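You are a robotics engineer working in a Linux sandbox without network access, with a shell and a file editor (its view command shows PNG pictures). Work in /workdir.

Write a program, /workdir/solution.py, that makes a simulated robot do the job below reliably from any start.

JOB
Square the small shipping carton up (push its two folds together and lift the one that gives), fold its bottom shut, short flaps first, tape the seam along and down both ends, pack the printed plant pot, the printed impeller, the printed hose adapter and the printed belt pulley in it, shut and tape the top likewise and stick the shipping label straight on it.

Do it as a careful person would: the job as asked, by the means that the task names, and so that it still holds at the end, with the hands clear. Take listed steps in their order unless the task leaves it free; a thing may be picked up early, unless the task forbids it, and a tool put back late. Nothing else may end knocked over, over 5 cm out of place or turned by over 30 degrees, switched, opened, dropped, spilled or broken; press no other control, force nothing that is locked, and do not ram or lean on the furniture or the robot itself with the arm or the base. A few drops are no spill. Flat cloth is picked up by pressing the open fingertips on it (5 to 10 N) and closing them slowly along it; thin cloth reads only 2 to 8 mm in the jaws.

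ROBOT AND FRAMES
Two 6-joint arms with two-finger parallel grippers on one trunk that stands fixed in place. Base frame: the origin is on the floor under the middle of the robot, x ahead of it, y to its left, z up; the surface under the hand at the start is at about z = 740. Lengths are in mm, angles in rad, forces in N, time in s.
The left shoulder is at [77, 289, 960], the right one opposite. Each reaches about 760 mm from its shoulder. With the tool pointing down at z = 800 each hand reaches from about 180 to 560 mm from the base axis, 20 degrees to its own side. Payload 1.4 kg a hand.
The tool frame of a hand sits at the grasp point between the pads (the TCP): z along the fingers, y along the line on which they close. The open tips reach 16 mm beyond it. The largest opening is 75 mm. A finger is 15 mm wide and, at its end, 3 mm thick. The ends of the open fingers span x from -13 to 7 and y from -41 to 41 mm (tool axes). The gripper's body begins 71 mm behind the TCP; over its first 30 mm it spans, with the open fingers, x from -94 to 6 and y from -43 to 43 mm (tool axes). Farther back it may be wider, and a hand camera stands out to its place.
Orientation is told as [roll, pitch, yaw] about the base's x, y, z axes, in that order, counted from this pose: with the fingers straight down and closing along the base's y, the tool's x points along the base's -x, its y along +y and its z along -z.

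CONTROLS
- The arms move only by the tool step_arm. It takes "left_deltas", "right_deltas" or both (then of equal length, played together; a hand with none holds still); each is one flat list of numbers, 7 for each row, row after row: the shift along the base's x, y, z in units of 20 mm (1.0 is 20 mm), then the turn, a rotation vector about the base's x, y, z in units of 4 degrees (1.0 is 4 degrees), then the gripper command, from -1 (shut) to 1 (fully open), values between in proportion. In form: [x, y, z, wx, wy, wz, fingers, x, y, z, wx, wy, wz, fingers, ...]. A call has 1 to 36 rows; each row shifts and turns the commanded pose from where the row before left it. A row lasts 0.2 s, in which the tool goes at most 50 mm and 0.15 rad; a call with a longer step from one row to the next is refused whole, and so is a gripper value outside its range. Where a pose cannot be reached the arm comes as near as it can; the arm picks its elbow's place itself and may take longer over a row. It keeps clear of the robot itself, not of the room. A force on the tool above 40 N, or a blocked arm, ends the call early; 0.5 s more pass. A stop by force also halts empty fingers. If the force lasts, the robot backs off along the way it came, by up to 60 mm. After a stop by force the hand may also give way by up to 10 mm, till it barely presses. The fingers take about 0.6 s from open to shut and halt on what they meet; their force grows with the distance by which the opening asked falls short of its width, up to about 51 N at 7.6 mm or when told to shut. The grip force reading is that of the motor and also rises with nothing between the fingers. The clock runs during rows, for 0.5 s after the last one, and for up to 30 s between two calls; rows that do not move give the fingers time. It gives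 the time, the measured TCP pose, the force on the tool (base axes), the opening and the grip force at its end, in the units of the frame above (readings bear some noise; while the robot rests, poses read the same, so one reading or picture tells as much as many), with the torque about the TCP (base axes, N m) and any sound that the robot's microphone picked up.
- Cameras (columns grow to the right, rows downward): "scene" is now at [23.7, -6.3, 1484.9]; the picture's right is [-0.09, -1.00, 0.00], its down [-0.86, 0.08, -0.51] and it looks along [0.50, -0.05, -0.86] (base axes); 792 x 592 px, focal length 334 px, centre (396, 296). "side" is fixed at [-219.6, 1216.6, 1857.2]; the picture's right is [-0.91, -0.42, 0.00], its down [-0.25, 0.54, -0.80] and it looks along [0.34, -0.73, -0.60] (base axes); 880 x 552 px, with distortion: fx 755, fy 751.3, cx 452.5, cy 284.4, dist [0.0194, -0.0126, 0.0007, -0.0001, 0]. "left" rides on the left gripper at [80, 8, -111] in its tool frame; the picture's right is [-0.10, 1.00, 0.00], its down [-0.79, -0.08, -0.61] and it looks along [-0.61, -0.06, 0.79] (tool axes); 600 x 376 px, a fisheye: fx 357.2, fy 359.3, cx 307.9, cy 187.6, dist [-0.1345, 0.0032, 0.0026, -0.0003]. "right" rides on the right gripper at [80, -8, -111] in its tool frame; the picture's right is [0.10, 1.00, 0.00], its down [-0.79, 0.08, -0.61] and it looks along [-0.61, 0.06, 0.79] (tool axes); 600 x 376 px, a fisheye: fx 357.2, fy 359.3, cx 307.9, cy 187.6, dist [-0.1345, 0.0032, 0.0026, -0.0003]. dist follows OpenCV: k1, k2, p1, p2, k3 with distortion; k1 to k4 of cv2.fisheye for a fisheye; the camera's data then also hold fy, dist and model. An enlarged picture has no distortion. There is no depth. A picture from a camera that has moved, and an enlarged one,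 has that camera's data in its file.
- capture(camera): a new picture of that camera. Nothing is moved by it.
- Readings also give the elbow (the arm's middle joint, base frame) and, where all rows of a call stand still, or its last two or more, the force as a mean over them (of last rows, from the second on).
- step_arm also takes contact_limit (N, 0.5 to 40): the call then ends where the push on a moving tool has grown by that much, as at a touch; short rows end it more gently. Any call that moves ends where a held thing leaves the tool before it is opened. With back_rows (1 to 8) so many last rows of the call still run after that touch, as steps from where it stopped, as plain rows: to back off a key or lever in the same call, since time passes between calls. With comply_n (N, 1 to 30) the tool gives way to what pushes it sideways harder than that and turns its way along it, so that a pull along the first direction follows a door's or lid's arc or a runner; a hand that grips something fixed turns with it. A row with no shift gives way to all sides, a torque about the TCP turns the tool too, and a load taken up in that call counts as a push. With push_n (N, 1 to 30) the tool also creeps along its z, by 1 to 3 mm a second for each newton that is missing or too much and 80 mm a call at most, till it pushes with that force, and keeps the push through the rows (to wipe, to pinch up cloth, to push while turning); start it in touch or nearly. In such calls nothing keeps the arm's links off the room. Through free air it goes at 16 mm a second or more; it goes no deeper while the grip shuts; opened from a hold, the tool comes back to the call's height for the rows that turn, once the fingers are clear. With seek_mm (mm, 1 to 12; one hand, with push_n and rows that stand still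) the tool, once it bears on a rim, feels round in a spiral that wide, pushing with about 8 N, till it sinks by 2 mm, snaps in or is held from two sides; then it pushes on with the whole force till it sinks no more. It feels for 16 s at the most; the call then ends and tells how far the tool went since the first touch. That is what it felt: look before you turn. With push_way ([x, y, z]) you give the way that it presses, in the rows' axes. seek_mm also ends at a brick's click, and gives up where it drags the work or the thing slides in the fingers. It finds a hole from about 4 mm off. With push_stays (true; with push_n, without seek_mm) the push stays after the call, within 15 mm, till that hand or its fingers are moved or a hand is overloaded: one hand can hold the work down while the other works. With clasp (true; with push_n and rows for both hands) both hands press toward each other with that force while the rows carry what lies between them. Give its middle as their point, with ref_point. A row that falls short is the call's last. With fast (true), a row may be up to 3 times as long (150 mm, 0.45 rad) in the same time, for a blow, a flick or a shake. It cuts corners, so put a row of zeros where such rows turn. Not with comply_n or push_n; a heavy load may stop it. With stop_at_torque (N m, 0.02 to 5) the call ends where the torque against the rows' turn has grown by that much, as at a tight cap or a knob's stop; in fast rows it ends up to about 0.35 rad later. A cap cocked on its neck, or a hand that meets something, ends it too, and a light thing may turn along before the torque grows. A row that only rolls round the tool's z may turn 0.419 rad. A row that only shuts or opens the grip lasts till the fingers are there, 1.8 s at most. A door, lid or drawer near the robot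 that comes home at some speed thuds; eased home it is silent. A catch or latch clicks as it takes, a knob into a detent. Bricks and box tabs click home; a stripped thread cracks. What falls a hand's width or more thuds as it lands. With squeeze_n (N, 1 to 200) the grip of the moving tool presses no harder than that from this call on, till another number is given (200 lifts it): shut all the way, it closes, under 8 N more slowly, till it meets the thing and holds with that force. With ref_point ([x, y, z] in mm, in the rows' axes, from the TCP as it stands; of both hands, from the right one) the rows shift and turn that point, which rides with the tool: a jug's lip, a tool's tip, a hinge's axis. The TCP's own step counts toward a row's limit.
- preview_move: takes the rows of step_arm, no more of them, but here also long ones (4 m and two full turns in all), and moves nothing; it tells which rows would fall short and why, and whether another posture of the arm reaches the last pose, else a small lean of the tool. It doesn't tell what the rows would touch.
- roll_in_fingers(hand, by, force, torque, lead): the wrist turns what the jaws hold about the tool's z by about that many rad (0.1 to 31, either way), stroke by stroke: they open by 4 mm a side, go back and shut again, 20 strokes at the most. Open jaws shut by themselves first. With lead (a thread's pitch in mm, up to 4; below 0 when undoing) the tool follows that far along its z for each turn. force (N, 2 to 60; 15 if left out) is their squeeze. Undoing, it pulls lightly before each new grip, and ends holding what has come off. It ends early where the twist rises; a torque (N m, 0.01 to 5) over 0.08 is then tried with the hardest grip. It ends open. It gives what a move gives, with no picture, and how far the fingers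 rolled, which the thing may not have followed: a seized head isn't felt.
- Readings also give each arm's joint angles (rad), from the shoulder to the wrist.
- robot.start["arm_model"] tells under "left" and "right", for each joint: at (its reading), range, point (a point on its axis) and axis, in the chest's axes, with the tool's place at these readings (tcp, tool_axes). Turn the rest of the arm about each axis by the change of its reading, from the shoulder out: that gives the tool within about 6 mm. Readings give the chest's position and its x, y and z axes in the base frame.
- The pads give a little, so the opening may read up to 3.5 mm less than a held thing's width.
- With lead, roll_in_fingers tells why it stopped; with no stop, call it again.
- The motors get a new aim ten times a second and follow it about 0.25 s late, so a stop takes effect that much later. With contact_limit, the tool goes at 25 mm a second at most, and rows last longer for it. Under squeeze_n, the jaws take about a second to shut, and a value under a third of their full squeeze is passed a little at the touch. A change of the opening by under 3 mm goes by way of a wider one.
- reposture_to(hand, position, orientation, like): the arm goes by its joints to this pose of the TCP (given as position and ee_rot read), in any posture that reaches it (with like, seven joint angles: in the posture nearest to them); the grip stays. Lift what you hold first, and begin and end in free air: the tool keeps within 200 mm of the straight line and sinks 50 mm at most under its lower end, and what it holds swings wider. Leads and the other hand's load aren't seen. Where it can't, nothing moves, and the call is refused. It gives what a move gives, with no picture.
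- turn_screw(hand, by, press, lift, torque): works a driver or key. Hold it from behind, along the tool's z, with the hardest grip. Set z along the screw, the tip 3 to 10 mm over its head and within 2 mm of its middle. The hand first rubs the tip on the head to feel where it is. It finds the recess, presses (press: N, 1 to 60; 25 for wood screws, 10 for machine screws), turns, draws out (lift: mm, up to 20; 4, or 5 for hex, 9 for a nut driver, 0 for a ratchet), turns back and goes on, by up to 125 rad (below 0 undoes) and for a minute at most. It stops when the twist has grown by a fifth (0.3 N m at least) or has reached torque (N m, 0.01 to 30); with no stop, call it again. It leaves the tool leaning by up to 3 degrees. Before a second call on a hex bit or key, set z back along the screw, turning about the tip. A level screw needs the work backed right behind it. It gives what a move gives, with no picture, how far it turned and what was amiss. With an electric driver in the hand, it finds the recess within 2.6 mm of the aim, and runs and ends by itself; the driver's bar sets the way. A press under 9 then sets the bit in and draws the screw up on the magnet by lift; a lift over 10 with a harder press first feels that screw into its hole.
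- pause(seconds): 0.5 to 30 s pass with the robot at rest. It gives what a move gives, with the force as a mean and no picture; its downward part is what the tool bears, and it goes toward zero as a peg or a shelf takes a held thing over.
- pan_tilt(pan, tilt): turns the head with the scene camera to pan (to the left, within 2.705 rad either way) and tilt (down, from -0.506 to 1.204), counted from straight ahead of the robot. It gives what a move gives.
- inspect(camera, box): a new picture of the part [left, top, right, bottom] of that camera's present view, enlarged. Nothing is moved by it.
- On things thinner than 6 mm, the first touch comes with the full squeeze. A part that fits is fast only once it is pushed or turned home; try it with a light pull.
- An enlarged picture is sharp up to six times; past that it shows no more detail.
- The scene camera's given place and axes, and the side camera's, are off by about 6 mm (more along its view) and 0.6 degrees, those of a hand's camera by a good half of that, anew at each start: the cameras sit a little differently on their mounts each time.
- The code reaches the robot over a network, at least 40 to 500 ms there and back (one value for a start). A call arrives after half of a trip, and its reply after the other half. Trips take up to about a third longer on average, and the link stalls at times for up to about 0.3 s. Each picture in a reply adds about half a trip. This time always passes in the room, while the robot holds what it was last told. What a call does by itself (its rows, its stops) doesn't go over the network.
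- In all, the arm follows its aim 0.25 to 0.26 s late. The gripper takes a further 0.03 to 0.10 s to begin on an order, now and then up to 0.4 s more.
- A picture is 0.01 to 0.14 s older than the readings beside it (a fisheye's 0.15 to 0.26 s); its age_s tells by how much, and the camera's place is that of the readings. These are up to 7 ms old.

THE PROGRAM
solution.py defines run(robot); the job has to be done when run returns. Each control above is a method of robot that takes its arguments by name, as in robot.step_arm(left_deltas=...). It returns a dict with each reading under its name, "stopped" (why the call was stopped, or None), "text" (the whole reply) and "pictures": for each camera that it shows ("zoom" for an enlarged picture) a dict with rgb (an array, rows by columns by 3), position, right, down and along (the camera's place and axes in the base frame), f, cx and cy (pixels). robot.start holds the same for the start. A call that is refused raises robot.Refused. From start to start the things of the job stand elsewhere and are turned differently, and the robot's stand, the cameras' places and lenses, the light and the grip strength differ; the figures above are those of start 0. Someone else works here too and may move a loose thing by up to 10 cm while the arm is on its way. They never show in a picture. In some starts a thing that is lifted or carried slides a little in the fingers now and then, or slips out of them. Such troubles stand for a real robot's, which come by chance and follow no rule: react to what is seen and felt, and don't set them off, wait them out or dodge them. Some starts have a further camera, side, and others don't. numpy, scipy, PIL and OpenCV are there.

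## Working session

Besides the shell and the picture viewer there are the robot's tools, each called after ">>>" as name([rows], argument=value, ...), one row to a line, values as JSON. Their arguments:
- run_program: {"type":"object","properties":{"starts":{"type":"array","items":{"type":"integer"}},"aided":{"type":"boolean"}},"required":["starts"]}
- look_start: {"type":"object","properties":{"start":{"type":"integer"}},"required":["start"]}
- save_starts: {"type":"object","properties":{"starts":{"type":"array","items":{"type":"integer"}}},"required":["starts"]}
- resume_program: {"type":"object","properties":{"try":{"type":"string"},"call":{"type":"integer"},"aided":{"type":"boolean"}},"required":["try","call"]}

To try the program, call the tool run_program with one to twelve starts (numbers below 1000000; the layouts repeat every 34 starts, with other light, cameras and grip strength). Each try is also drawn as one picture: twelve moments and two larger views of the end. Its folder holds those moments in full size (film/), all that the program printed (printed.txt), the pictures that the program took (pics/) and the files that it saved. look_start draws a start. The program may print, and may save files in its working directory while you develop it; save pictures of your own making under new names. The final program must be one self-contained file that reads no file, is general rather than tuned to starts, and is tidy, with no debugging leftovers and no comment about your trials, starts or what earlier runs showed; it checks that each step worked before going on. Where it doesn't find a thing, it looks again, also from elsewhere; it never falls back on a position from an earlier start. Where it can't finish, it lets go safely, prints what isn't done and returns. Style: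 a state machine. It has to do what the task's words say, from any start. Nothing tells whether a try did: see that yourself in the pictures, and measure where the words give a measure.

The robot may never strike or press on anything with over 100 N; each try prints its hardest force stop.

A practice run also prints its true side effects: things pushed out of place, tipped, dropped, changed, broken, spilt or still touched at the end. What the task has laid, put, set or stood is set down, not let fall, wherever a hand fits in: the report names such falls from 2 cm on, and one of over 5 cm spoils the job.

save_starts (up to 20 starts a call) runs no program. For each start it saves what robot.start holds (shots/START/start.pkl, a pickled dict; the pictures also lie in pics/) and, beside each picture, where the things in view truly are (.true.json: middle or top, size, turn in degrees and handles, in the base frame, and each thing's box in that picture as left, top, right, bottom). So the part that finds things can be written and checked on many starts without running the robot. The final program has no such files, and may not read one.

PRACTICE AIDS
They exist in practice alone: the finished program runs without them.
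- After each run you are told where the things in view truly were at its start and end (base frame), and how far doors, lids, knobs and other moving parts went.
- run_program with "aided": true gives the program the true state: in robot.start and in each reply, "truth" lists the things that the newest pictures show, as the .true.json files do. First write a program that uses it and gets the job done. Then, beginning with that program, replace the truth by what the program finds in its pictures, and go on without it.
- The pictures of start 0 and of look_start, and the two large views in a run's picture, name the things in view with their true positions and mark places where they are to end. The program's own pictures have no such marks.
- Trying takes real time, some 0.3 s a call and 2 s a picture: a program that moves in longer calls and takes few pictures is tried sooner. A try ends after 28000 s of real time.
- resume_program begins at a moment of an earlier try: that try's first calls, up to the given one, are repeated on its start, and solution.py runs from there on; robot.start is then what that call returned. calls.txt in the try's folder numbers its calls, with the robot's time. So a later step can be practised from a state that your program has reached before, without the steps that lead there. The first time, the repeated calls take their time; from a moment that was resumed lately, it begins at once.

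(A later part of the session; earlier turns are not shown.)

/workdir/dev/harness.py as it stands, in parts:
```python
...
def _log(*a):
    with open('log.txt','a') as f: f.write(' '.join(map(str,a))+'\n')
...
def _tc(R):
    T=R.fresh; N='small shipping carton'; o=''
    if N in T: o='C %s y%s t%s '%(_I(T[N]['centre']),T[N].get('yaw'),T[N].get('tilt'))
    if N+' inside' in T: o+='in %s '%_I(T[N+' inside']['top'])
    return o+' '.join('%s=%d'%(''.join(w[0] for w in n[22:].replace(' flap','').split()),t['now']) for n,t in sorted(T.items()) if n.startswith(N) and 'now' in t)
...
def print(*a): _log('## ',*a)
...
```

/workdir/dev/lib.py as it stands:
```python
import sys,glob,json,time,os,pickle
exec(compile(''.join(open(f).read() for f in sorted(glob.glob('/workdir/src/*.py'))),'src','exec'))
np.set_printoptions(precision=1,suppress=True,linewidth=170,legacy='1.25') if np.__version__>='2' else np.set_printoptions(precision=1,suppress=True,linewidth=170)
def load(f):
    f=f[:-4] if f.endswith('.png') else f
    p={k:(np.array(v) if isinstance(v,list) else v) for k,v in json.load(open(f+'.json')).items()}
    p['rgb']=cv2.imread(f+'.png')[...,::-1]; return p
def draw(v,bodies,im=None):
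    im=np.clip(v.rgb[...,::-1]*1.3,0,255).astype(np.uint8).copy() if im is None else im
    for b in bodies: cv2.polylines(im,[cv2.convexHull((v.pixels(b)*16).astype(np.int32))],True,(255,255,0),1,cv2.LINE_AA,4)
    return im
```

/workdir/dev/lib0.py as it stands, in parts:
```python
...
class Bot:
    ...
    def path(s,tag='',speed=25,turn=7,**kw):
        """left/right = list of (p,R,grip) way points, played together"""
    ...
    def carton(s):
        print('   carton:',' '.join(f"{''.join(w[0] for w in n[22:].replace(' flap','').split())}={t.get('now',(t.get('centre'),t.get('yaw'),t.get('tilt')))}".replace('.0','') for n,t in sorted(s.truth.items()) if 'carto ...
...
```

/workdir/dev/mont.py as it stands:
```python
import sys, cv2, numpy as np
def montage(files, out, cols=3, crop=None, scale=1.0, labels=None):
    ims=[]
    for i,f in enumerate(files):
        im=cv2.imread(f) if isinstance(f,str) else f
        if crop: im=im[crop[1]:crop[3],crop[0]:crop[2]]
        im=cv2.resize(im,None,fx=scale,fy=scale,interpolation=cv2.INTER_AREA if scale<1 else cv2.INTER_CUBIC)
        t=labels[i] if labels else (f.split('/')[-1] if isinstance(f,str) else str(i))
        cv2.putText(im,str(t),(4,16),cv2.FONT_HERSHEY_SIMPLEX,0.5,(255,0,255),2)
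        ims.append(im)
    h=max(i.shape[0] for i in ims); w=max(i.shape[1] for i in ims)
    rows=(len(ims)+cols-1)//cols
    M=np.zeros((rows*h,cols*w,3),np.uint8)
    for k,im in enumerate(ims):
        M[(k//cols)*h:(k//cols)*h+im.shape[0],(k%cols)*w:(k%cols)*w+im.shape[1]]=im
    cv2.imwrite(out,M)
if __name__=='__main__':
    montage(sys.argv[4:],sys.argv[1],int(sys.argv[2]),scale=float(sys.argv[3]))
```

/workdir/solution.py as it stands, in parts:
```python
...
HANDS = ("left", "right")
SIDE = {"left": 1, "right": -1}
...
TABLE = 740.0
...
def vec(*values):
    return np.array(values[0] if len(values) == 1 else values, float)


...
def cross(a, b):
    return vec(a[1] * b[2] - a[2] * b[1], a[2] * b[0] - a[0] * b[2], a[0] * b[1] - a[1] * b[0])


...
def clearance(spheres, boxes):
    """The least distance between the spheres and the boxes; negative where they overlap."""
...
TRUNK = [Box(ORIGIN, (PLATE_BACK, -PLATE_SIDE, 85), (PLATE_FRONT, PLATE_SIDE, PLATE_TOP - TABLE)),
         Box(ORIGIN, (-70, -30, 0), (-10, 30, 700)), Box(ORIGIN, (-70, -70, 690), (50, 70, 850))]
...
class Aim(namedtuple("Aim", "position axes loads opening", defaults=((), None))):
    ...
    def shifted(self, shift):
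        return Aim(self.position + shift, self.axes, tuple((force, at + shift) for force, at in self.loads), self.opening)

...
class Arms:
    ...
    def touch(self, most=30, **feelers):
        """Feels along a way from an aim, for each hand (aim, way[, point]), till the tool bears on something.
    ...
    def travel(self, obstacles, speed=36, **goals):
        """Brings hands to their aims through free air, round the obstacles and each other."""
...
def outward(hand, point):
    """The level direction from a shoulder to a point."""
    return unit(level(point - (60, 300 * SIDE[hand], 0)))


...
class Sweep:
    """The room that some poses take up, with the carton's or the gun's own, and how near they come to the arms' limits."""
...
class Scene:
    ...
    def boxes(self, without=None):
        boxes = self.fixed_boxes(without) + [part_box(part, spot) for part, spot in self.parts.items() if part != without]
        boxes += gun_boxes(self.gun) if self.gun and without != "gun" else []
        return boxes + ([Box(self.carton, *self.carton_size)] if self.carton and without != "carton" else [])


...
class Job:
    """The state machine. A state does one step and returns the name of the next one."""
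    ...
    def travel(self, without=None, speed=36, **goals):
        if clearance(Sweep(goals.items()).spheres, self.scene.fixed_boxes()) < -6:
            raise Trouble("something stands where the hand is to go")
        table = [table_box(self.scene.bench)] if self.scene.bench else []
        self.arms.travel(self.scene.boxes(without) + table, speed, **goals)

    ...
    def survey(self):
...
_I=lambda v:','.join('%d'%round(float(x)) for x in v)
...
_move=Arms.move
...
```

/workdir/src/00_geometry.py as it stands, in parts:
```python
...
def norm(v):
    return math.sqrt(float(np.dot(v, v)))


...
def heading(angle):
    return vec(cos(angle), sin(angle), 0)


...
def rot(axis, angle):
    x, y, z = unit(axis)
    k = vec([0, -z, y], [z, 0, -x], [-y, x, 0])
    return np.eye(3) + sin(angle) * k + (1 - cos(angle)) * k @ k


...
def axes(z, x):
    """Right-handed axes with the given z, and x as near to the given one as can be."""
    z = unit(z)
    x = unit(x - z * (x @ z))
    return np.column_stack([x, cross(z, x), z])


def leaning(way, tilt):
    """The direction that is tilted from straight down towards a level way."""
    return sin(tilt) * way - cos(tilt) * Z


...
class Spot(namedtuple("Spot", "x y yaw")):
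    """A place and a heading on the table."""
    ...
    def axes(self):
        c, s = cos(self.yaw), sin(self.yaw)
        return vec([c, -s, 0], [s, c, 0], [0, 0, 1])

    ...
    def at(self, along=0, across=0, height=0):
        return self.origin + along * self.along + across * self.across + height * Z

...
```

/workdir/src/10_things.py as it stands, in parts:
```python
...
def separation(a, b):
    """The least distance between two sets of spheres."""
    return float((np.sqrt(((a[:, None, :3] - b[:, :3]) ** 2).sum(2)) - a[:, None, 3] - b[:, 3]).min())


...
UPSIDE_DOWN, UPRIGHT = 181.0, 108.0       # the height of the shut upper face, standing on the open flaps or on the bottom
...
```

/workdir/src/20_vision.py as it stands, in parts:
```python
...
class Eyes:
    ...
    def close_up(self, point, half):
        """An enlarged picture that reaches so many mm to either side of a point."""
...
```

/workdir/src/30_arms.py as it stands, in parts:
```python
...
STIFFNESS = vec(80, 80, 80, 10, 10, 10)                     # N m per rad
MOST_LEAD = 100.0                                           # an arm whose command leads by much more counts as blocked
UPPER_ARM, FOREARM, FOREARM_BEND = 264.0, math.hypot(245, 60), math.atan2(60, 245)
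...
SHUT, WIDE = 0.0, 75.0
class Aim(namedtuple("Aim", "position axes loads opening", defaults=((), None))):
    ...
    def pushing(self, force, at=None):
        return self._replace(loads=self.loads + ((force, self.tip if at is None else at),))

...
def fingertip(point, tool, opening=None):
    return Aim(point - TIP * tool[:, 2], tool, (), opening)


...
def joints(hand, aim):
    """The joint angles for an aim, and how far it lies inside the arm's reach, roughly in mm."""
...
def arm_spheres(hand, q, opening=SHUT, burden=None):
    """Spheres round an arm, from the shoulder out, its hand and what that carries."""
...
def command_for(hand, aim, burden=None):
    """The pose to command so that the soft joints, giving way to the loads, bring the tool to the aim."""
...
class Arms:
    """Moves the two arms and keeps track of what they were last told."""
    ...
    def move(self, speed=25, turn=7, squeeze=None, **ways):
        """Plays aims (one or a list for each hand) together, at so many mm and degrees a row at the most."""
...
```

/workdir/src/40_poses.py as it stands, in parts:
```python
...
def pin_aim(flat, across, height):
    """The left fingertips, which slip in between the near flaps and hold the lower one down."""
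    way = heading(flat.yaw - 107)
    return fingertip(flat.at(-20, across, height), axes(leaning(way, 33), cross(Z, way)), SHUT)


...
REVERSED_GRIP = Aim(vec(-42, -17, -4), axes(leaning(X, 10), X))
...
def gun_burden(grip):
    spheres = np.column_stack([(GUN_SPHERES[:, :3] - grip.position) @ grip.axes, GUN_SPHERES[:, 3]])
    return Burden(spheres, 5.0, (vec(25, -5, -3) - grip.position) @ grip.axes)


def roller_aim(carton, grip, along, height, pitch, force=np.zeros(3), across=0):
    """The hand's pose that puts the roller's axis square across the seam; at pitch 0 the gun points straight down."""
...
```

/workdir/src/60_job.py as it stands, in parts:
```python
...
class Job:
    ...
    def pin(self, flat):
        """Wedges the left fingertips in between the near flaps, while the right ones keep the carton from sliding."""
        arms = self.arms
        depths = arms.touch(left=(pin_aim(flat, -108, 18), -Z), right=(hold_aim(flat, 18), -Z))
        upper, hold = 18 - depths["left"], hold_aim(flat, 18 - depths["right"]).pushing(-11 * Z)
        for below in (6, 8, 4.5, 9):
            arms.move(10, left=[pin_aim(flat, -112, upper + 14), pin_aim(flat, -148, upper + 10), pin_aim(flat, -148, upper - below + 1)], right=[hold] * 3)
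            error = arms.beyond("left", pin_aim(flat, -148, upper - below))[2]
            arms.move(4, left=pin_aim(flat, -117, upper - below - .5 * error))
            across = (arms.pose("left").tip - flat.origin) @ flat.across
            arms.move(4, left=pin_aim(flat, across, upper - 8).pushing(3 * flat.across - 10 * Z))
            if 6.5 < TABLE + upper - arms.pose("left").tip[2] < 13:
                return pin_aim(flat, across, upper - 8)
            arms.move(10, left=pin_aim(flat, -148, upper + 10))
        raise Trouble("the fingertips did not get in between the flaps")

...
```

```bash
cd /workdir; ./lg 081 start2 "#161" | grep -v "reach_rou\|resync" | sed 's/ [bflr][btw]=.*//' | head -42 | cut -c1-190;  ./lg 081 start5 "tape:669" | grep -v "reach_rou\|resync" | sed 's/ [bflr][btw]=.*//' | head -22 | cut -c1-190; ./lg 081 start9 "tape:669" | grep -v "reach_rou\|resync" | sed 's/ [bflr][btw]=.*//' | head -22 | cut -c1-190
```

```text
=== /workdir/runs/081_start2
#161 332s tape:669 pre |r 371,13,1100 e-1,-7,2 F0,-4,2 w21.9
   ! heard: rip, rip
#162 336s tape:669 pre |r 307,72,1074 e0,-10,2 F2,0,7 w21.9
#163 341s tape:671 tap |r 252,128,1024 e-1,-1,6 F1,-1,-2 w21.9
#164 345s tape:672 tra |l 443,-15,953 e-1,2,3 F-6,4,-1 w0.0
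#165 347s tape:673 tou |l 445,-41,920 e-2,0,6 F0,0,1 w0.0
#166 348s tape:673 tou |l 446,-42,917 e-1,-1,8 F-2,3,2 w0.0
#167 351s tape:675 tap |l 442,-38,913 e-5,3,-4 F0,-1,14 w0.0 |r 256,123,1020 e-3,-3,2 F-1,3,-4 w21.9
   ! heard: rip
#168 353s tape:676 pre |l 436,-38,913 e-11,3,-4 F2,-1,13 w0.0 |r 270,107,1016 e3,-22,6 F-4,7,-5 w21.9
#169 355s tape:676 pre |l 436,-38,913 e-11,3,-4 F1,-2,13 w0.0 |r 281,95,1015 e2,-21,4 F-4,5,-3 w21.9
##  tape: the roller did not bear on the carton
== recover call 169
#171 360s draw_back:116 dra |l 431,-32,960 e-4,-1,-4 F5,-2,0 w0.0
#172 362s draw_back:116 dra |r 284,72,1062 e0,-3,0 F2,0,-6 w21.9
   ! heard: snap
#174 374s lay_gun:319 tra |r 529,-446,826 e2,-2,6 F-11,7,-4 w21.9
#175 375s lay_gun:320 lay |r 530,-446,771 e4,-1,7 F7,-4,-5 w21.9
#176 377s lay_gun:321 lay |r 530,-447,757 e4,-2,7 F0,-1,-4 w21.9
#177 379s lay_gun:323 lay |r 529,-447,755 e2,-2,7 F6,-3,3 w21.9
#178 380s lay_gun:324 fin |r 528,-447,752 e1,-2,4 F-1,0,1 w55.8
#179 382s lay_gun:325 lay |r 523,-444,824 e-3,1,-5 F-8,4,-2 w55.8
#180 385s let_go:102 tra |l 393,299,1221 e-1,-1,1 F0,0,0 w0.0
#182 391s let_go:102 tra |r 393,-302,1219 e-1,-2,-1 F2,-2,6 w55.8
== refold_long_flaps call 183
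   > fit_carton #184 483,-117,142 [47.4] q0.96 | C 434,-176,866 y-38.0 t90 in 482,-116,911
   > fit_carton #184 482,-116,142 [90.6] q0.97 | C 434,-176,866 y-38.0 t90 in 482,-116,911
#185 396s refold_lon:621 tra |r 449,-215,982 e0,0,1 F-8,3,-4 w0.0
#186 400s refold_lon:622 ref |r 497,-155,919 e-2,-4,-2 F-6,0,4 w0.0
#187 404s hold_long_:602 tra |l 433,-65,998 e0,1,3 F-9,7,-5 w60.0
#188 406s hold_long_:603 hol |l 431,-63,943 e-2,3,-8 F5,-6,2 w60.0
#189 409s hold_long_:604 hol |l 417,-71,920 e-8,4,-2 F-6,7,5 w60.0
#190 412s hold_long_:606 hol |l 417,-67,917 e-9,8,-5 F-5,5,16 w60.0 |r 500,-152,925 e0,-1,0 F-8,-2,-2 w0.0
   ! right hand out of reach, approached as far as the arm can: row 3 (row 3: joint 4 at its end (1 is at the shoulder); short by 5.0 mm and 0.0 rad)
#191 413s hold_long_:609 hol |r 494,-177,980 e0,0,0 F-11,-2,-5 w0.0
##  refold_long_flaps: the move ended early: a pose was out of reach
== recover call 191
   ! left hand out of reach, approached as far as the arm can: row 16 (row 16: joint 4 at its end (1 is at the shoulder); short by 6.0 mm and 0.0 rad)
#193 419s draw_back:116 dra |l 414,-64,1014 e0,0,0 F-2,2,2 w60.0
   ! right hand out of reach, approached as far as the arm can: row 1 (row 1: joint 4 at its end (1 is at the shoulder); short by 6.0 mm and 0.0 rad)
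#194 420s draw_back:116 dra |r 494,-177,984 e0,0,0 F12,2,4 w0.0
=== /workdir/runs/081_start5
#232 468s tape:669 pre |r 496,-34,1113 e10,-5,2 F2,0,4 w21.8
   ! heard: rip, rip
#233 473s tape:669 pre |r 410,41,1106 e4,-4,1 F-1,-2,2 w21.8
   ! heard: rip
#234 477s tape:669 pre |r 344,100,1076 e2,-8,0 F0,-4,5 w21.8
#235 483s tape:671 tap |r 286,154,1024 e1,-1,7 F0,0,-2 w21.8
#236 487s tape:672 tra |l 488,11,954 e2,2,4 F3,-1,2 w0.0
#237 489s tape:673 tou |l 496,-17,930 e7,-2,16 F-1,0,3 w0.0
#238 490s tape:673 tou |l 495,-17,930 e6,-2,11 F-2,2,1 w0.0
#239 493s tape:675 tap |l 486,-11,925 e-3,4,-6 F0,-1,14 w0.0 |r 290,149,1018 e0,-1,2 F0,2,-5 w21.8
   ! heard: rip
#240 496s tape:676 pre |l 476,-10,924 e-13,5,-6 F-3,1,13 w0.0 |r 305,134,1016 e7,-19,6 F-2,6,-5 w21.8
#241 497s tape:676 pre |l 476,-10,924 e-13,5,-6 F0,0,13 w0.0 |r 318,121,1016 e6,-20,5 F-3,7,-5 w21.8
##  tape: the roller did not bear on the carton
== recover call 241
#243 503s draw_back:116 dra |l 473,-5,969 e-2,-3,-6 F-2,0,-3 w0.0
#244 505s draw_back:116 dra |r 322,99,1064 e0,-1,1 F1,-1,-6 w21.8
   ! heard: snap
#245 512s lay_gun:319 tra |r 504,-478,825 e-1,-4,6 F1,0,-4 w21.8
#246 514s lay_gun:320 lay |r 507,-478,771 e2,-5,7 F2,0,-4 w21.8
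#247 516s lay_gun:321 lay |r 507,-478,757 e2,-4,8 F-1,0,-1 w21.8
=== /workdir/runs/081_start9
#212 456s tape:669 pre |r 458,-66,1131 e14,-1,11 F2,-1,4 w21.8
   ! heard: rip
#213 457s tape:669 pre |r 456,-67,1130 e8,-3,0 F0,0,2 w21.8
   ! heard: rip, rip
#214 461s tape:669 pre |r 369,15,1127 e4,-1,5 F3,-1,4 w21.8
   ! heard: rip, rip
#215 465s tape:669 pre |r 300,81,1096 e-1,-2,-1 F-1,2,6 w21.8
#216 471s tape:671 tap |r 240,139,1036 e1,2,5 F1,-1,-1 w21.8
#217 475s tape:672 tra |l 448,-20,950 e0,4,-1 F-6,2,-2 w0.0
#218 477s tape:673 tou |l 453,-48,921 e2,0,7 F-1,1,1 w0.0
#219 478s tape:673 tou |l 455,-49,920 e5,-1,10 F-4,1,2 w0.0
#220 481s tape:675 tap |l 449,-46,916 e-2,3,-5 F-3,1,13 w0.0 |r 243,137,1033 e-2,4,3 F0,2,-4 w21.8
#221 483s tape:676 pre |l 441,-45,916 e-9,3,-4 F3,-1,14 w0.0 |r 258,120,1027 e6,-19,8 F-5,8,-2 w21.8
#222 484s tape:676 pre |l 441,-45,916 e-9,3,-4 F2,-2,13 w0.0 |r 267,110,1027 e4,-16,8 F-3,7,-4 w21.8
#223 486s tape:676 pre |l 441,-45,916 e-10,4,-5 F2,-1,13 w0.0 |r 285,94,1008 e8,-13,20 F-5,4,0 w21.8
#224 487s tape:676 pre |l 441,-45,916 e-9,4,-5 F1,0,12 w0.0 |r 295,84,1005 e7,-12,16 F-5,6,-3 w21.8
##  tape: no tape came off the roll
== recover call 224
#226 492s draw_back:116 dra |l 439,-37,959 e-1,0,-7 F-11,4,-3 w0.0
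#227 494s draw_back:116 dra |r 300,62,1046 e-1,2,1 F1,0,-7 w21.8
   ! heard: snap
```

```bash
cd /workdir; for s in 13 22; do ./lg 081 start$s "tape:669" | grep -v "reach_rou\|resync" | sed 's/ [bflr][btw]=.*//' | head -22 | cut -c1-190; done
```

```text
=== /workdir/runs/081_start13
#192 447s tape:669 pre |r 485,-75,1111 e10,-3,5 F4,0,5 w22.0
   ! heard: rip, rip
#193 452s tape:669 pre |r 404,7,1111 e4,1,5 F1,-1,4 w22.0
   ! heard: rip, rip
#194 456s tape:669 pre |r 340,72,1087 e3,-3,3 F1,-1,5 w22.0
#195 462s tape:671 tap |r 285,131,1036 e0,3,6 F-1,-6,-1 w22.0
#196 466s tape:672 tra |l 474,-28,952 e1,0,2 F-1,0,1 w0.0
#197 468s tape:673 tou |l 481,-60,943 e7,-8,29 F-1,1,6 w0.0
#198 470s tape:673 tou |l 473,-55,943 e-1,-3,10 F2,0,2 w0.0
#199 474s tape:675 tap |l 460,-48,934 e-14,4,-8 F-4,2,12 w0.0 |r 288,127,1033 e-1,3,3 F1,2,-4 w22.0
   ! heard: rip
#200 476s tape:676 pre |l 447,-44,933 e-27,8,-10 F-5,2,12 w0.0 |r 300,113,1029 e4,-13,6 F-2,5,-8 w22.0
#201 478s tape:676 pre |l 447,-44,933 e-27,8,-10 F-4,1,13 w0.0 |r 308,105,1028 e4,-13,6 F-3,11,-7 w22.0
   ! heard: rip
#202 480s tape:676 pre |l 447,-44,933 e-27,8,-10 F-1,2,13 w0.0 |r 322,90,1011 e7,-7,21 F-5,4,0 w22.0
#203 481s tape:676 pre |l 447,-44,933 e-28,8,-10 F-3,1,12 w0.0 |r 330,83,1006 e8,-7,15 F-4,6,-4 w22.0
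#204 484s tape:678 tap |l 452,-47,933 e-22,6,-9 F-1,1,15 w0.0 |r 323,89,1005 e1,-1,3 F0,-5,-2 w22.0
#205 487s tape:679 tap |l 469,-21,973 e-3,-2,-5 F5,-2,1 w0.0
#206 491s tape:680 tra |l 393,299,1220 e-1,-1,0 F2,-3,5 w0.0
   ! heard: snap
#207 495s tape:681 tap |r 349,63,1140 e1,4,4 F0,0,-5 w22.0
=== /workdir/runs/081_start22
#160 353s tape:669 pre |r 470,-30,1124 e8,-1,7 F2,0,5 w21.7
#161 354s tape:669 pre |r 469,-30,1124 e6,-2,0 F1,0,2 w21.7
   ! heard: rip, rip
#162 359s tape:669 pre |r 380,46,1117 e1,-3,3 F1,-1,2 w21.7
   ! heard: rip
#163 363s tape:669 pre |r 312,105,1086 e1,-5,0 F0,-2,3 w21.7
   ! heard: rip
#164 369s tape:671 tap |r 251,161,1030 e1,3,8 F0,1,-2 w21.7
#165 372s tape:672 tra |l 463,12,950 e-1,4,0 F-3,2,1 w0.0
#166 375s tape:673 tou |l 470,-14,918 e2,2,4 F-5,3,0 w0.0
#167 376s tape:673 tou |l 473,-16,917 e5,0,9 F-4,3,2 w0.0
#168 379s tape:675 tap |l 469,-11,912 e1,5,-4 F-2,1,14 w0.0 |r 254,157,1026 e-1,3,5 F-1,0,-8 w21.7
   ! heard: rip
#169 382s tape:676 pre |l 461,-12,913 e-7,4,-4 F2,-1,12 w0.0 |r 270,141,1022 e6,-17,10 F-4,3,-4 w21.7
#170 383s tape:676 pre |l 461,-12,913 e-7,4,-4 F0,-2,13 w0.0 |r 278,133,1021 e5,-14,9 F-5,7,-7 w21.7
   ! heard: rip
#171 385s tape:676 pre |l 461,-12,913 e-7,4,-4 F1,-1,14 w0.0 |r 293,121,1004 e8,-6,23 F-6,3,-2 w21.7
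#172 386s tape:676 pre |l 461,-12,913 e-7,4,-4 F0,0,13 w0.0 |r 302,115,1004 e9,-6,22 F-4,10,-5 w21.7
#173 389s tape:678 tap |l 464,-15,913 e-4,2,-4 F4,-1,13 w0.0 |r 296,120,1000 e3,0,4 F0,-2,-5 w21.7
#174 392s tape:679 tap |l 462,16,947 e-1,0,-5 F6,-3,0 w0.0
#175 396s tape:680 tra |l 397,298,1220 e3,-2,0 F2,0,3 w0.0
```

```bash
cd /workdir; cat > /tmp/a.py <<'E'
exec(open('/workdir/dev/lib.py').read())
MOST_LEAD=999
b=gun_burden(REVERSED_GRIP)
def st(carton,top,al,ac,w,tilt,roll):
    way=heading(carton.yaw-w); return fingertip(carton.at(al,ac,top),axes(leaning(way,tilt),-way)@rot(Z,roll),SHUT)
R=[]
CS=(Spot(446,-80,135),Spot(436,-80,140),Spot(484,-50,135),Spot(416,-120,135))
RS={(c,top):np.vstack([arm_spheres('right',joints('right',roller_aim(c,REVERSED_GRIP,a,top+u,p))[0],20,b) for a,u,p in ((140,-15,45+top/10),(125,-15,45+top/10),(115,-15,45+top/10),(125,-58,40+top/10))]) for c in CS for top in (UPSIDE_DOWN,UPRIGHT)}
for al,ac in ((18,30),(18,50),(0,50),(-20,50),(-40,50),(40,55)):
  for tilt in (25,35,45,55):
    best=[]
    for w in range(180,251,10):
      for roll in (-70,-40,-10,20):
        sep=999;sp=999;ld=0
        for (c,top),rs in RS.items():
            a=st(c,top,al,ac,w,tilt,roll); q,s=joints('left',a); sp=min(sp,s)
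            sep=min(sep,separation(arm_spheres('left',q),rs))
        c=CS[0]; a=st(c,UPSIDE_DOWN,al,ac,w,tilt,roll).pushing(-22*Z+5*c.along); cm=command_for('left',a); ld=norm(cm.position-a.position)
        best.append((min(sep,sp),round(sep),round(sp),w,roll,round(ld)))
    print(al,ac,tilt,[x[1:] for x in sorted(best)[::-1][:3]])
E
python3 /tmp/a.py
```

```text
18 30 25 [(-3, 41, 180, -70, 154), (-16, 29, 190, -70, 146), (-17, 25, 190, 20, 139)]
18 30 35 [(17, 68, 190, 20, 171), (15, 62, 200, 20, 168), (10, 52, 210, 20, 163)]
18 30 45 [(17, 70, 210, -10, 170), (17, 69, 220, 20, 173), (13, 88, 210, 20, 186)]
18 30 55 [(16, 105, 210, -10, 185), (15, 77, 220, -10, 168), (10, 98, 220, 20, 186)]
18 50 25 [(-9, 35, 180, -70, 152), (-18, 22, 190, 20, 139), (-19, 22, 180, 20, 139)]
18 50 35 [(16, 64, 190, 20, 171), (16, 67, 180, 20, 171), (13, 57, 200, 20, 167)]
18 50 45 [(24, 81, 210, 20, 183), (24, 81, 200, -10, 180), (17, 96, 200, 20, 194)]
18 50 55 [(26, 96, 210, -10, 182), (20, 89, 220, 20, 183), (19, 119, 200, -10, 199)]
0 50 25 [(-27, 20, 180, -70, 155), (-35, 6, 180, 20, 140), (-38, 6, 190, 20, 140)]
0 50 35 [(4, 48, 190, 20, 173), (4, 51, 180, 20, 173), (4, 63, 180, -70, 184)]
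0 50 45 [(22, 81, 200, 20, 197), (16, 91, 190, 20, 203), (13, 66, 210, 20, 187)]
0 50 55 [(28, 104, 200, -10, 203), (26, 100, 210, 20, 204), (16, 81, 210, -10, 187)]
-20 50 25 [(-43, -12, 190, 20, 138), (-44, -40, 210, -70, 131), (-44, -12, 180, 20, 137)]
-20 50 35 [(-7, 45, 180, -70, 188), (-13, 33, 180, 20, 176), (-13, 30, 190, 20, 176)]
-20 50 45 [(14, 77, 180, 20, 207), (14, 73, 190, 20, 206), (9, 63, 200, 20, 200)]
-20 50 55 [(17, 102, 200, 20, 223), (16, 86, 200, -10, 208), (15, 83, 210, 20, 209)]
-40 50 25 [(-44, -30, 190, 20, 147), (-45, -30, 180, 20, 146), (-46, -41, 200, -70, 145)]
-40 50 35 [(-25, 28, 180, -70, 191), (-33, 15, 180, 20, 178), (-34, 12, 190, 20, 178)]
-40 50 45 [(4, 69, 180, -70, 218), (2, 59, 180, 20, 211), (1, 55, 190, 20, 210)]
-40 50 55 [(14, 85, 190, -10, 226), (13, 84, 200, 20, 227), (11, 108, 180, -70, 239)]
40 55 25 [(3, 40, 190, 20, 137), (3, 41, 180, 20, 136), (-1, 36, 200, 20, 136)]
40 55 35 [(17, 64, 210, 20, 158), (16, 60, 200, -10, 152), (12, 75, 200, 20, 164)]
40 55 45 [(25, 79, 210, -10, 163), (16, 69, 210, -40, 153), (15, 98, 200, -10, 175)]
40 55 55 [(25, 101, 210, -40, 163), (24, 112, 210, -10, 176), (22, 83, 220, -10, 159)]
```

```bash
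cd /workdir; cat > /tmp/e.py <<'E'
import sys; sys.path.insert(0,'/workdir/dev'); from ed import *
sub('30_arms','MOST_LEAD = 100.0 ','MOST_LEAD = 110.0 ')
sub('60_job','''depths["right"]).pushing(-11 * Z)
''','''depths["right"]).pushing(-11 * Z)
        arms.move(10, right=hold)
''')
sub('60_job',''', pin_aim(flat, -148, upper - below + 1)], right=[hold] * 3)''',''', pin_aim(flat, -148, upper - below + 1)])''')
E
python3 /tmp/e.py; cat > dev/t4.py <<'E'
_mv=Arms.move; _on=[0]
def _m(s,*a,**k):
    _mv(s,*a,**k)
    if _sys._getframe(1).f_code.co_name=='touch' and 'left' in k: _on[0]=1
    if _on[0]:
        job.eyes.close_up(job.scene.carton.at(40,0,120),330); _log('   > T #%d'%_R.n,_tc(_R))
Arms.move=_m
E
./mk recover "exec(open(\"/workdir/dev/t4.py\").read(),globals())"
```

```text
05:13:21
```

>>> resume_program(try="081_start2", call=128, aided=true)

```text
start 2: the program ran to its end; ended at 475 s after 152 calls; force stops 0; side effects: order box right is still touched; order box left top is still touched; picture: runs/082_start2/film.png
truly, at the start (base frame, mm): small shipping carton middle [454.0, 68.0, 742.0], turned -83.0 degrees; printed plant pot middle [372.0, 417.0, 764.0], turned 140.0 degrees; small shipping carton inside top [410.0, 63.0, 818.0], turned -83.0 degrees; printed impeller middle [326.0, 281.0, 753.0], turned 72.0 degrees; printed hose adapter middle [308.0, -216.0, 759.0], turned -133.0 degrees; printed belt pulley middle [347.0, -343.0, 751.0], turned 57.0 degrees; shipping label middle [501.0, 313.0, 815.0], turned -60.0 degrees; label feeder middle [524.0, 326.0, 777.0], turned -60.0 degrees; small shipping carton back bottom flap middle [384.0, -91.0, 751.0], turned to 0.0 degrees (shut 90.0, open 0.0);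 small shipping carton left bottom flap middle [366.0, 93.0, 748.0], turned to 0.0 degrees (shut 90.0, open 0.0); small shipping carton left wall middle [450.0, 103.0, 748.0], turned to 2.0 degrees (shut 90.0, open 0.0); small shipping carton front bottom flap middle [366.0, 57.0, 742.0], turned to 0.0 degrees (shut 90.0, open 0.0); small shipping carton right bottom flap middle [391.0, -126.0, 744.0], turned to -0.0 degrees (shut 90.0, open 0.0); small shipping carton left top flap middle [534.0, 113.0, 748.0], turned to 0.0 degrees (shut 90.0, open 0.0); small shipping carton back wall middle [472.0, -81.0, 751.0], turned to 178.0 degrees (shut 90.0, open 0.0); new nozzle middle [520.0, 486.0, 764.0], turned -90.0 degrees
truly, at the end (base frame, mm): small shipping carton middle [404.0, -45.0, 895.0], turned -78.0 degrees; printed plant pot middle [372.0, 417.0, 764.0], turned 140.0 degrees; small shipping carton inside top [447.0, -36.0, 819.0], turned -78.0 degrees; printed impeller middle [326.0, 281.0, 753.0], turned 72.0 degrees; printed hose adapter middle [318.0, -420.0, 759.0], turned 169.0 degrees; printed belt pulley middle [347.0, -343.0, 751.0], turned 57.0 degrees; shipping label middle [501.0, 313.0, 815.0], turned -60.0 degrees; small shipping carton left top flap middle [298.0, 45.0, 818.0], turned to 3.2 degrees (shut 90.0, open 0.0); small shipping carton right top flap middle [343.0, -172.0, 819.0], turned to -0.0 degrees (shut 90.0, open 0.0); small shipping carton right wall middle [426.0, -155.0, 819.0], turned to 90.1 degrees (shut 90.0, open 0.0); small shipping carton left wall middle [381.0, 64.0, 819.0], turned to 90.2 degrees (shut 90.0, open 0.0); small shipping carton right bottom flap middle [460.0, -109.0, 819.0], turned to 97.2 degrees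 (shut 90.0, open 0.0); small shipping carton left bottom flap middle [430.0, 36.0, 818.0], turned to 96.2 degrees (shut 90.0, open 0.0); small shipping carton front top flap middle [317.0, -64.0, 896.0], turned to -0.2 degrees (shut 90.0, open 0.0); small shipping carton back top flap middle [317.0, -63.0, 742.0], turned to 1.1 degrees (shut 90.0, open 0.0); small shipping carton back wall middle [404.0, -45.0, 742.0], turned to 89.9 degrees (shut 90.0, open 0.0)
truly, parts that move: small shipping carton back bottom flap turns from 90 (shut) to 0 (open) degrees: 0 at the start, -1.9 to 90.9 on the way, 90.7 at the end; small shipping carton left bottom flap turns from 90 (shut) to 0 (open) degrees: 0 at the start, 0 to 161.7 on the way, 96.2 at the end; small shipping carton left wall turns from 90 (shut) to 0 (open) degrees: 2 at the start, 2 to 91.1 on the way, 90.2 at the end; small shipping carton front bottom flap turns from 90 (shut) to 0 (open) degrees: 0 at the start, -0.1 to 90.8 on the way, 90.7 at the end; small shipping carton right bottom flap turns from 90 (shut) to 0 (open) degrees: -0 at the start, -0 to 163.7 on the way, 97.2 at the end; small shipping carton left top flap turns from 90 (shut) to 0 (open) degrees: 0 at the start, 0 to 3.2 on the way, 3.2 at the end; small shipping carton back wall turns from 90 (shut) to 0 (open) degrees: 178 at the start, 45 to 178 on the way, 89.9 at the end; small shipping carton right wall turns from 90 (shut) to 0 (open) degrees: 2 at the start, 2 to 135 on the way, 90.1 at the end
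```

```bash
cd /workdir; ./lg 082 "" | tail -22 | cut -c1-190; python3 dev/mont.py view/a.png 3 0.66 $(ls runs/082_start2/pics/*zoom.png | tail -3)
```

```text
   > T #262 C 397,-26,895 y-80.0 t180 in 441,-18,819 bb=90 fb=90 ft=0 lb=96 lt=0 lw=90 rb=97 rt=0 rw=90
#263 465s clasp:457 _m |l 336,108,809 e-2,0,1 F1,1,4 w0.0 |r 379,-158,814 e1,0,2 F0,-1,3 w0.0
   > T #264 C 397,-26,895 y-80.0 t180 in 441,-18,819 bt=1 bw=89 ft=0 lb=96 lt=0 lw=90 rb=97 rt=0 rw=90
#265 467s clasp:458 _m |l 336,82,808 e-2,4,0 F-2,6,4 w0.0 |r 389,-140,811 e11,-12,-1 F2,-7,2 w0.0
   > T #266 C 401,-20,895 y-79.0 t180 in 445,-11,819 bt=1 bw=89 ft=0 lb=96 lt=1 lw=90 rb=97 rt=0 rw=90
#267 468s clasp:458 _m |l 337,79,808 e0,6,0 F-2,7,5 w0.0 |r 391,-143,810 e12,-13,-1 F1,-4,0 w0.0
   > T #268 C 403,-23,895 y-79.0 t180 in 446,-14,819 bt=1 bw=89 ft=0 lb=96 lt=3 lw=90 rb=97 rt=0 rw=90
#269 469s clasp:458 _m |l 338,75,808 e0,6,0 F-1,8,5 w0.0 |r 393,-147,810 e14,-14,-1 F1,-4,-1 w0.0
   > T #270 C 404,-26,895 y-78.0 t180 in 448,-17,819 bt=1 bw=89 ft=0 lb=96 lt=3 lw=90 rb=97 rt=0 rw=90
#271 470s clasp:458 _m |l 338,71,809 e0,6,0 F-2,5,4 w0.0 |r 393,-150,810 e15,-14,-2 F1,-3,-1 w0.0
   > T #272 C 404,-30,895 y-78.0 t180 in 448,-21,819 bt=1 bw=89 ft=0 lb=96 lt=3 lw=90 rb=97 rt=0 rw=90
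#273 471s clasp:458 _m |l 338,67,808 e0,6,0 F-5,8,8 w0.0 |r 393,-154,809 e14,-14,-3 F1,-2,-1 w0.0
   > T #274 C 404,-34,895 y-78.0 t180 in 448,-24,819 bt=1 bw=89 ft=0 lb=96 lt=3 lw=90 rb=97 rt=0 rw=90
#275 472s clasp:458 _m |l 338,63,808 e0,6,0 F-3,9,8 w0.0 |r 394,-158,809 e15,-14,-3 F0,-2,-3 w0.0
   > T #276 C 404,-38,895 y-78.0 t180 in 448,-28,819 bt=1 bw=89 ft=0 lb=96 lt=3 lw=90 rb=97 rt=0 rw=90
#277 473s clasp:458 _m |l 338,59,808 e0,6,0 F-1,6,3 w0.0 |r 393,-162,808 e14,-14,-3 F0,-3,-1 w0.0
   > T #278 C 404,-41,895 y-78.0 t180 in 448,-32,819 bt=1 bw=89 ft=0 lb=96 lt=3 lw=90 rb=97 rt=0 rw=90
#279 474s clasp:458 _m |l 337,56,808 e0,6,0 F-2,6,3 w0.0 |r 392,-166,808 e14,-14,-4 F1,-2,-2 w0.0
   > T #280 C 403,-45,896 y-78.0 t180 in 447,-36,819 bt=1 bw=89 ft=0 lb=96 lt=3 lw=90 rb=97 rt=0 rw=90
##  turn_over: nothing was felt where it should be
== recover call 280
== stopped
```

View /workdir/view/a.png

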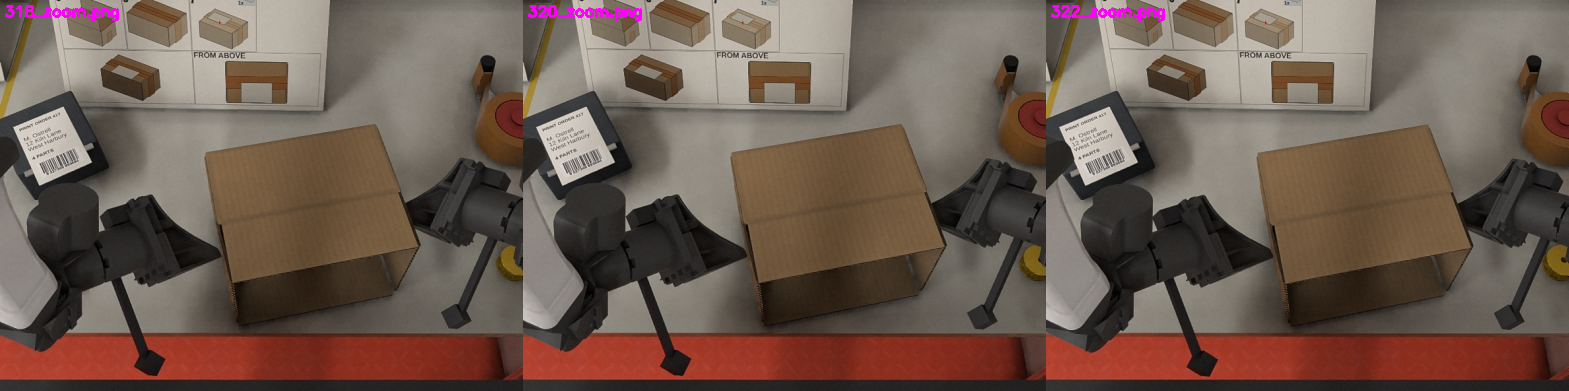

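```bash
cd /workdir; ./lg 082 "" "tape:673" | grep -v "resync" | head -26 | cut -c1-170;  ./lg 082 "" "== check_tape" | grep -v "resync\|> T" | sed 's/ [bflr][btw]=.*//' | head -60 | cut -c1-150
```

```text
=== /workdir/runs/082_start2
#164 345s tape:673 _m |l 444,-14,954 e-1,2,4 F7,-2,1 w0.0
#165 347s tape:674 _m |l 446,-41,919 e-1,0,5 F1,0,2 w0.0
   > T #166 C 384,-133,866 y-43.0 t90 in 437,-77,911 bb=90 bt=2 bw=89 fb=90 lb=99 lw=90 rb=98 rw=90
#167 348s tape:674 _m |l 448,-41,918 e0,0,8 F0,0,2 w0.0
   > T #168 C 384,-133,866 y-43.0 t90 in 437,-77,911 bb=90 bt=1 bw=89 fb=90 lb=99 lw=90 rb=98 rw=90
#169 351s tape:676 _m |l 443,-38,913 e-4,3,-5 F0,0,14 w0.0 |r 257,124,1021 e-1,-1,4 F0,2,-5 w21.9
   > T #170 C 384,-133,866 y-43.0 t90 in 437,-77,911 bb=90 bt=1 bw=89 fb=90 lb=99 lw=90 rb=98 rw=90
   ! heard: rip
#171 354s tape:677 _m |l 435,-37,913 e-12,4,-4 F2,-2,15 w0.0 |r 268,112,1019 e2,-14,7 F-5,7,-5 w21.9
   > T #172 C 390,-139,866 y-43.0 t90 in 442,-83,911 bb=90 bt=1 bw=89 fb=90 lb=99 lt=0 lw=90 rb=98
#173 355s tape:677 _m |l 435,-37,913 e-12,4,-5 F1,-1,14 w0.0 |r 276,104,1019 e3,-14,6 F-4,5,-5 w21.9
   > T #174 C 399,-148,866 y-42.0 t90 in 451,-91,911 bb=90 bt=1 bw=89 fb=90 lb=99 lt=0 lw=90 rb=98
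   ! heard: rip
#175 357s tape:677 _m |l 435,-37,913 e-13,4,-5 F0,-1,14 w0.0 |r 290,92,998 e6,-9,19 F-5,6,0 w21.9
   > T #176 C 408,-153,866 y-42.0 t90 in 459,-96,911 bb=90 bt=1 bw=89 fb=90 lb=99 lt=0 lw=90 rb=98
#177 358s tape:677 _m |l 435,-37,913 e-13,3,-5 F0,-1,14 w0.0 |r 300,84,994 e7,-10,14 F-4,5,0 w21.9
   > T #178 C 417,-162,866 y-42.0 t90 in 469,-105,911 bb=90 bt=1 bw=89 fb=90 lb=99 lt=0 lw=90 rb=98
#179 361s tape:679 _m |l 438,-39,913 e-9,1,-5 F-2,2,13 w0.0 |r 293,89,994 e1,-3,3 F1,3,-6 w21.9
   > T #180 C 417,-162,866 y-42.0 t90 in 468,-105,911 bb=90 bt=1 bw=89 fb=90 lb=99 lt=0 lw=90 rb=98
#181 364s tape:680 _m |l 441,-9,949 e-2,-1,-4 F-2,-1,-4 w0.0
   > T #182 C 417,-162,866 y-42.0 t90 in 468,-105,911 bb=90 bt=1 bw=89 fb=90 lb=99 lt=0 lw=90 rb=98
#183 368s tape:681 _m |l 393,298,1222 e-1,-2,2 F0,-2,-3 w0.0
   > T #184 C 417,-162,866 y-42.0 t90 in 468,-105,911 bb=90 bt=1 bw=89 fb=90 lb=99 lt=0 lw=90 rb=98
   ! heard: snap
#185 372s tape:682 _m |r 317,68,1128 e1,1,4 F-3,-6,-10 w21.9
=== /workdir/runs/082_start2
== check_tape call 201
   > fit_carton #202 469,-106,138 [] q0.98 | C 417,-162,866 y-42.0 t90 in 468,-105,911
   > fit_carton #202 469,-106,139 [] q0.98 | C 417,-162,866 y-42.0 t90 in 468,-105,911
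   > view #203 C 417,-162,866 y-42.0 t90 in 468,-105,911
== turn_over call 203
   > fit_carton #204 473,-106,142 [] q0.95 | C 417,-162,866 y-42.0 t90 in 468,-105,911
   > find_posture #204 upside down
   > fit_carton #205 468,-106,139 [] q0.97 | C 417,-162,866 y-42.0 t90 in 468,-105,911
#206 402s slide:336 _m |l 400,-46,960 e-2,1,4 F4,-3,1 w0.0 |r 534,-166,960 e0,-2,4 F-1,-1,1 w0.0
   > fit_carton #208 469,-106,139 [] q0.98 | C 417,-162,866 y-42.0 t90 in 468,-105,911
#209 405s slide:338 _m |l 400,-49,919 e-2,-1,6 F0,0,1 w0.0 |r 534,-166,918 e0,-2,5 F2,0,2 w0.0
#211 406s slide:338 _m |l 402,-51,919 e0,-3,10 F1,0,2 w0.0 |r 538,-165,917 e4,-1,10 F0,1,4 w0.0
#213 412s slide:344 _m |l 385,70,916 e-9,2,-3 F0,-3,6 w0.0 |r 392,-112,917 e-2,-4,0 F4,-1,4 w0.0
#215 414s slide:346 _m |l 391,67,959 e-3,-1,-2 F-4,1,-4 w0.0 |r 395,-111,960 e1,-3,-1 F-2,-1,-4 w0.0
#217 417s slide:347 _m |l 393,299,1217 e-1,-1,-3 F0,-1,0 w0.0 |r 396,-300,1219 e2,0,-1 F2,0,5 w0.0
== turn_over call 218
   > fit_carton #219 394,-29,93 [] q0.97 | C 312,-33,866 y-87.0 t90 in 389,-29,911
   > find_posture #219 upside down
   > fit_carton #220 387,-28,93 [] q0.98 | C 312,-33,866 y-87.0 t90 in 389,-29,911
#221 421s clasp:453 _m |l 354,43,964 e0,0,3 F1,0,2 w0.0 |r 368,-102,963 e1,-3,2 F4,0,1 w0.0
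   > fit_carton #223 387,-27,93 [] q0.98 | C 312,-33,866 y-87.0 t90 in 389,-29,911
#224 424s clasp:455 _m |l 353,42,917 e-1,0,2 F0,0,2 w0.0 |r 368,-101,917 e1,-1,2 F-3,0,2 w0.0
#226 425s clasp:455 _m |l 353,42,911 e-1,0,4 F0,0,1 w0.0 |r 370,-100,914 e3,-1,6 F0,0,2 w0.0
#228 426s clasp:455 _m |l 357,40,910 e3,-3,9 F0,0,4 w0.0 |r 372,-99,913 e5,1,10 F-5,0,2 w0.0
#230 429s clasp:456 _m |l 326,107,931 e-1,-1,1 F5,-2,0 w0.0 |r 343,-165,934 e2,0,1 F3,1,-2 w0.0
#232 431s clasp:457 _m |l 326,105,858 e-2,-1,2 F1,0,5 w0.0 |r 342,-164,861 e1,-1,2 F-2,-2,3 w0.0
#234 432s clasp:458 _m |l 329,82,857 e1,6,1 F0,8,3 w0.0 |r 353,-146,857 e12,-13,-2 F-3,-8,3 w0.0
#236 434s clasp:458 _m |l 331,80,857 e3,7,1 F-3,7,3 w0.0 |r 354,-149,857 e13,-13,-2 F1,-1,-5 w0.0
#238 435s clasp:458 _m |l 331,77,857 e4,7,1 F-1,6,2 w0.0 |r 354,-152,856 e13,-13,-4 F0,-4,0 w0.0
#240 436s clasp:458 _m |l 332,74,857 e4,7,1 F-2,6,4 w0.0 |r 353,-155,855 e11,-13,-5 F0,-3,-1 w0.0
#242 437s clasp:458 _m |l 332,71,857 e4,8,1 F-2,7,3 w0.0 |r 352,-158,855 e11,-12,-5 F0,-3,-2 w0.0
#244 443s carry_cart:471 _m |l 392,80,897 e-6,-15,23 F-7,-1,3 w0.0 |r 397,-120,902 e-1,15,24 F3,1,2 w0.0
#246 445s carry_cart:472 _m |l 392,79,895 e-6,-15,43 F1,6,9 w0.0 |r 398,-117,900 e0,17,45 F-3,-2,11 w0.0
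#248 447s unclasp:477 _m |l 397,121,874 e-1,-2,8 F-5,0,1 w0.0 |r 396,-161,870 e-2,1,1 F-1,0,0 w0.0
#250 452s unclasp:478 _m |l 392,299,1217 e-2,-1,-3 F-1,-2,-7 w0.0 |r 394,-301,1217 e0,-1,-3 F0,-1,-1 w0.0
== turn_over call 251
   > fit_carton #252 355,-32,100 [] q0.95 | C 396,-26,895 y-80.0 t180 in 440,-18,819
   > find_posture #252 lying
   > fit_carton #253 396,-25,100 [] q0.96 | C 396,-26,895 y-80.0 t180 in 440,-18,819
   > fit_carton #253 396,-25,100 [] q0.96 | C 396,-26,895 y-80.0 t180 in 440,-18,819
#254 456s clasp:453 _m |l 356,46,936 e0,1,2 F-1,0,2 w0.0 |r 398,-96,936 e0,-2,2 F-2,-1,1 w0.0
   > fit_carton #256 397,-26,100 [] q0.96 | C 396,-26,895 y-80.0 t180 in 440,-18,819
#257 459s clasp:455 _m |l 356,44,890 e-1,0,2 F1,0,3 w0.0 |r 401,-95,893 e3,-1,5 F0,-1,3 w0.0
#259 460s clasp:455 _m |l 359,42,889 e3,-2,9 F0,0,4 w0.0 |r 403,-94,893 e5,0,10 F0,0,3 w0.0
#261 463s clasp:456 _m |l 337,109,906 e-1,-1,1 F6,-3,-4 w0.0 |r 379,-161,908 e1,-2,0 F6,-1,-1 w0.0
#263 465s clasp:457 _m |l 336,108,809 e-2,0,1 F1,1,4 w0.0 |r 379,-158,814 e1,0,2 F0,-1,3 w0.0
#265 467s clasp:458 _m |l 336,82,808 e-2,4,0 F-2,6,4 w0.0 |r 389,-140,811 e11,-12,-1 F2,-7,2 w0.0
#267 468s clasp:458 _m |l 337,79,808 e0,6,0 F-2,7,5 w0.0 |r 391,-143,810 e12,-13,-1 F1,-4,0 w0.0
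#269 469s clasp:458 _m |l 338,75,808 e0,6,0 F-1,8,5 w0.0 |r 393,-147,810 e14,-14,-1 F1,-4,-1 w0.0
#271 470s clasp:458 _m |l 338,71,809 e0,6,0 F-2,5,4 w0.0 |r 393,-150,810 e15,-14,-2 F1,-3,-1 w0.0
#273 471s clasp:458 _m |l 338,67,808 e0,6,0 F-5,8,8 w0.0 |r 393,-154,809 e14,-14,-3 F1,-2,-1 w0.0
#275 472s clasp:458 _m |l 338,63,808 e0,6,0 F-3,9,8 w0.0 |r 394,-158,809 e15,-14,-3 F0,-2,-3 w0.0
#277 473s clasp:458 _m |l 338,59,808 e0,6,0 F-1,6,3 w0.0 |r 393,-162,808 e14,-14,-3 F0,-3,-1 w0.0
#279 474s clasp:458 _m |l 337,56,808 e0,6,0 F-2,6,3 w0.0 |r 392,-166,808 e14,-14,-4 F1,-2,-2 w0.0
##  turn_over: nothing was felt where it should be
== recover call 280
== stopped
```

```bash
cd /workdir; cat > dev/t5.py <<'E'
def _fr(s):
    s.survey(); arms=s.arms; obs=s.scene.boxes()
    def pose(h,p,tilt,roll,op):
        way=outward(h,p); return fingertip(p,axes(leaning(way,tilt),-way)@rot(Z,roll),op)
    C=[(10,0,0),(30,0,0),(45,0,0),(55,0,0),(55,-10,0),(45,10,0),(45,25,0),(45,55,0),(30,0,60),(40,0,60),(25,90,0)]
    best=max(((min(min(clearance(sw.spheres,obs),clearance(sw.spheres,TRUNK),sw.reach) for sw in [Sweep([(h,pose(h,vec(x,y,TABLE),*c))]) for c in C]),h,x,y) for h in HANDS for x in range(340,520,20) for y in range(-500,500,25) if y*SIDE[h]>0))
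    _,h,x,y=best; _log(best); p=vec(x,y,TABLE)
    for c in C:
      try:
        a=pose(h,p,*c)
        if c[0]>50: a=a.shifted(0*Z)
        s.travel(**{h:a.shifted(45*Z)})
        d=arms.touch(**{h:(a.shifted(8*Z),-Z)})[h]; a=a.shifted((8-d)*Z)
        side=cross(Z,outward(h,p)); o=[]
        _move(arms,10,**{h:a.pushing(-10*Z)}); t0=arms.pose(h).tip
        for f in (2,4,6,8,10):
            _move(arms,10,**{h:a.pushing(-10*Z+f*side)}); o.append('%d'%((arms.pose(h).tip-t0)@side))
            if (arms.pose(h).tip-t0)@side>25: break
        _log('FR',c,'e0',_I(t0-a.tip),' '.join(o),'F',_I(arms.reading[h+'_wrist_force']))
        _move(arms,12,**{h:[a,a.shifted(45*Z)]})
      except Trouble as e: _log('FR',c,e)
    raise SystemExit
Job.run=_fr
E
./mk none; cat >> solution.py <<'E'
exec(open("/workdir/dev/t5.py").read(),globals())
E
```

```text
05:24:20
```

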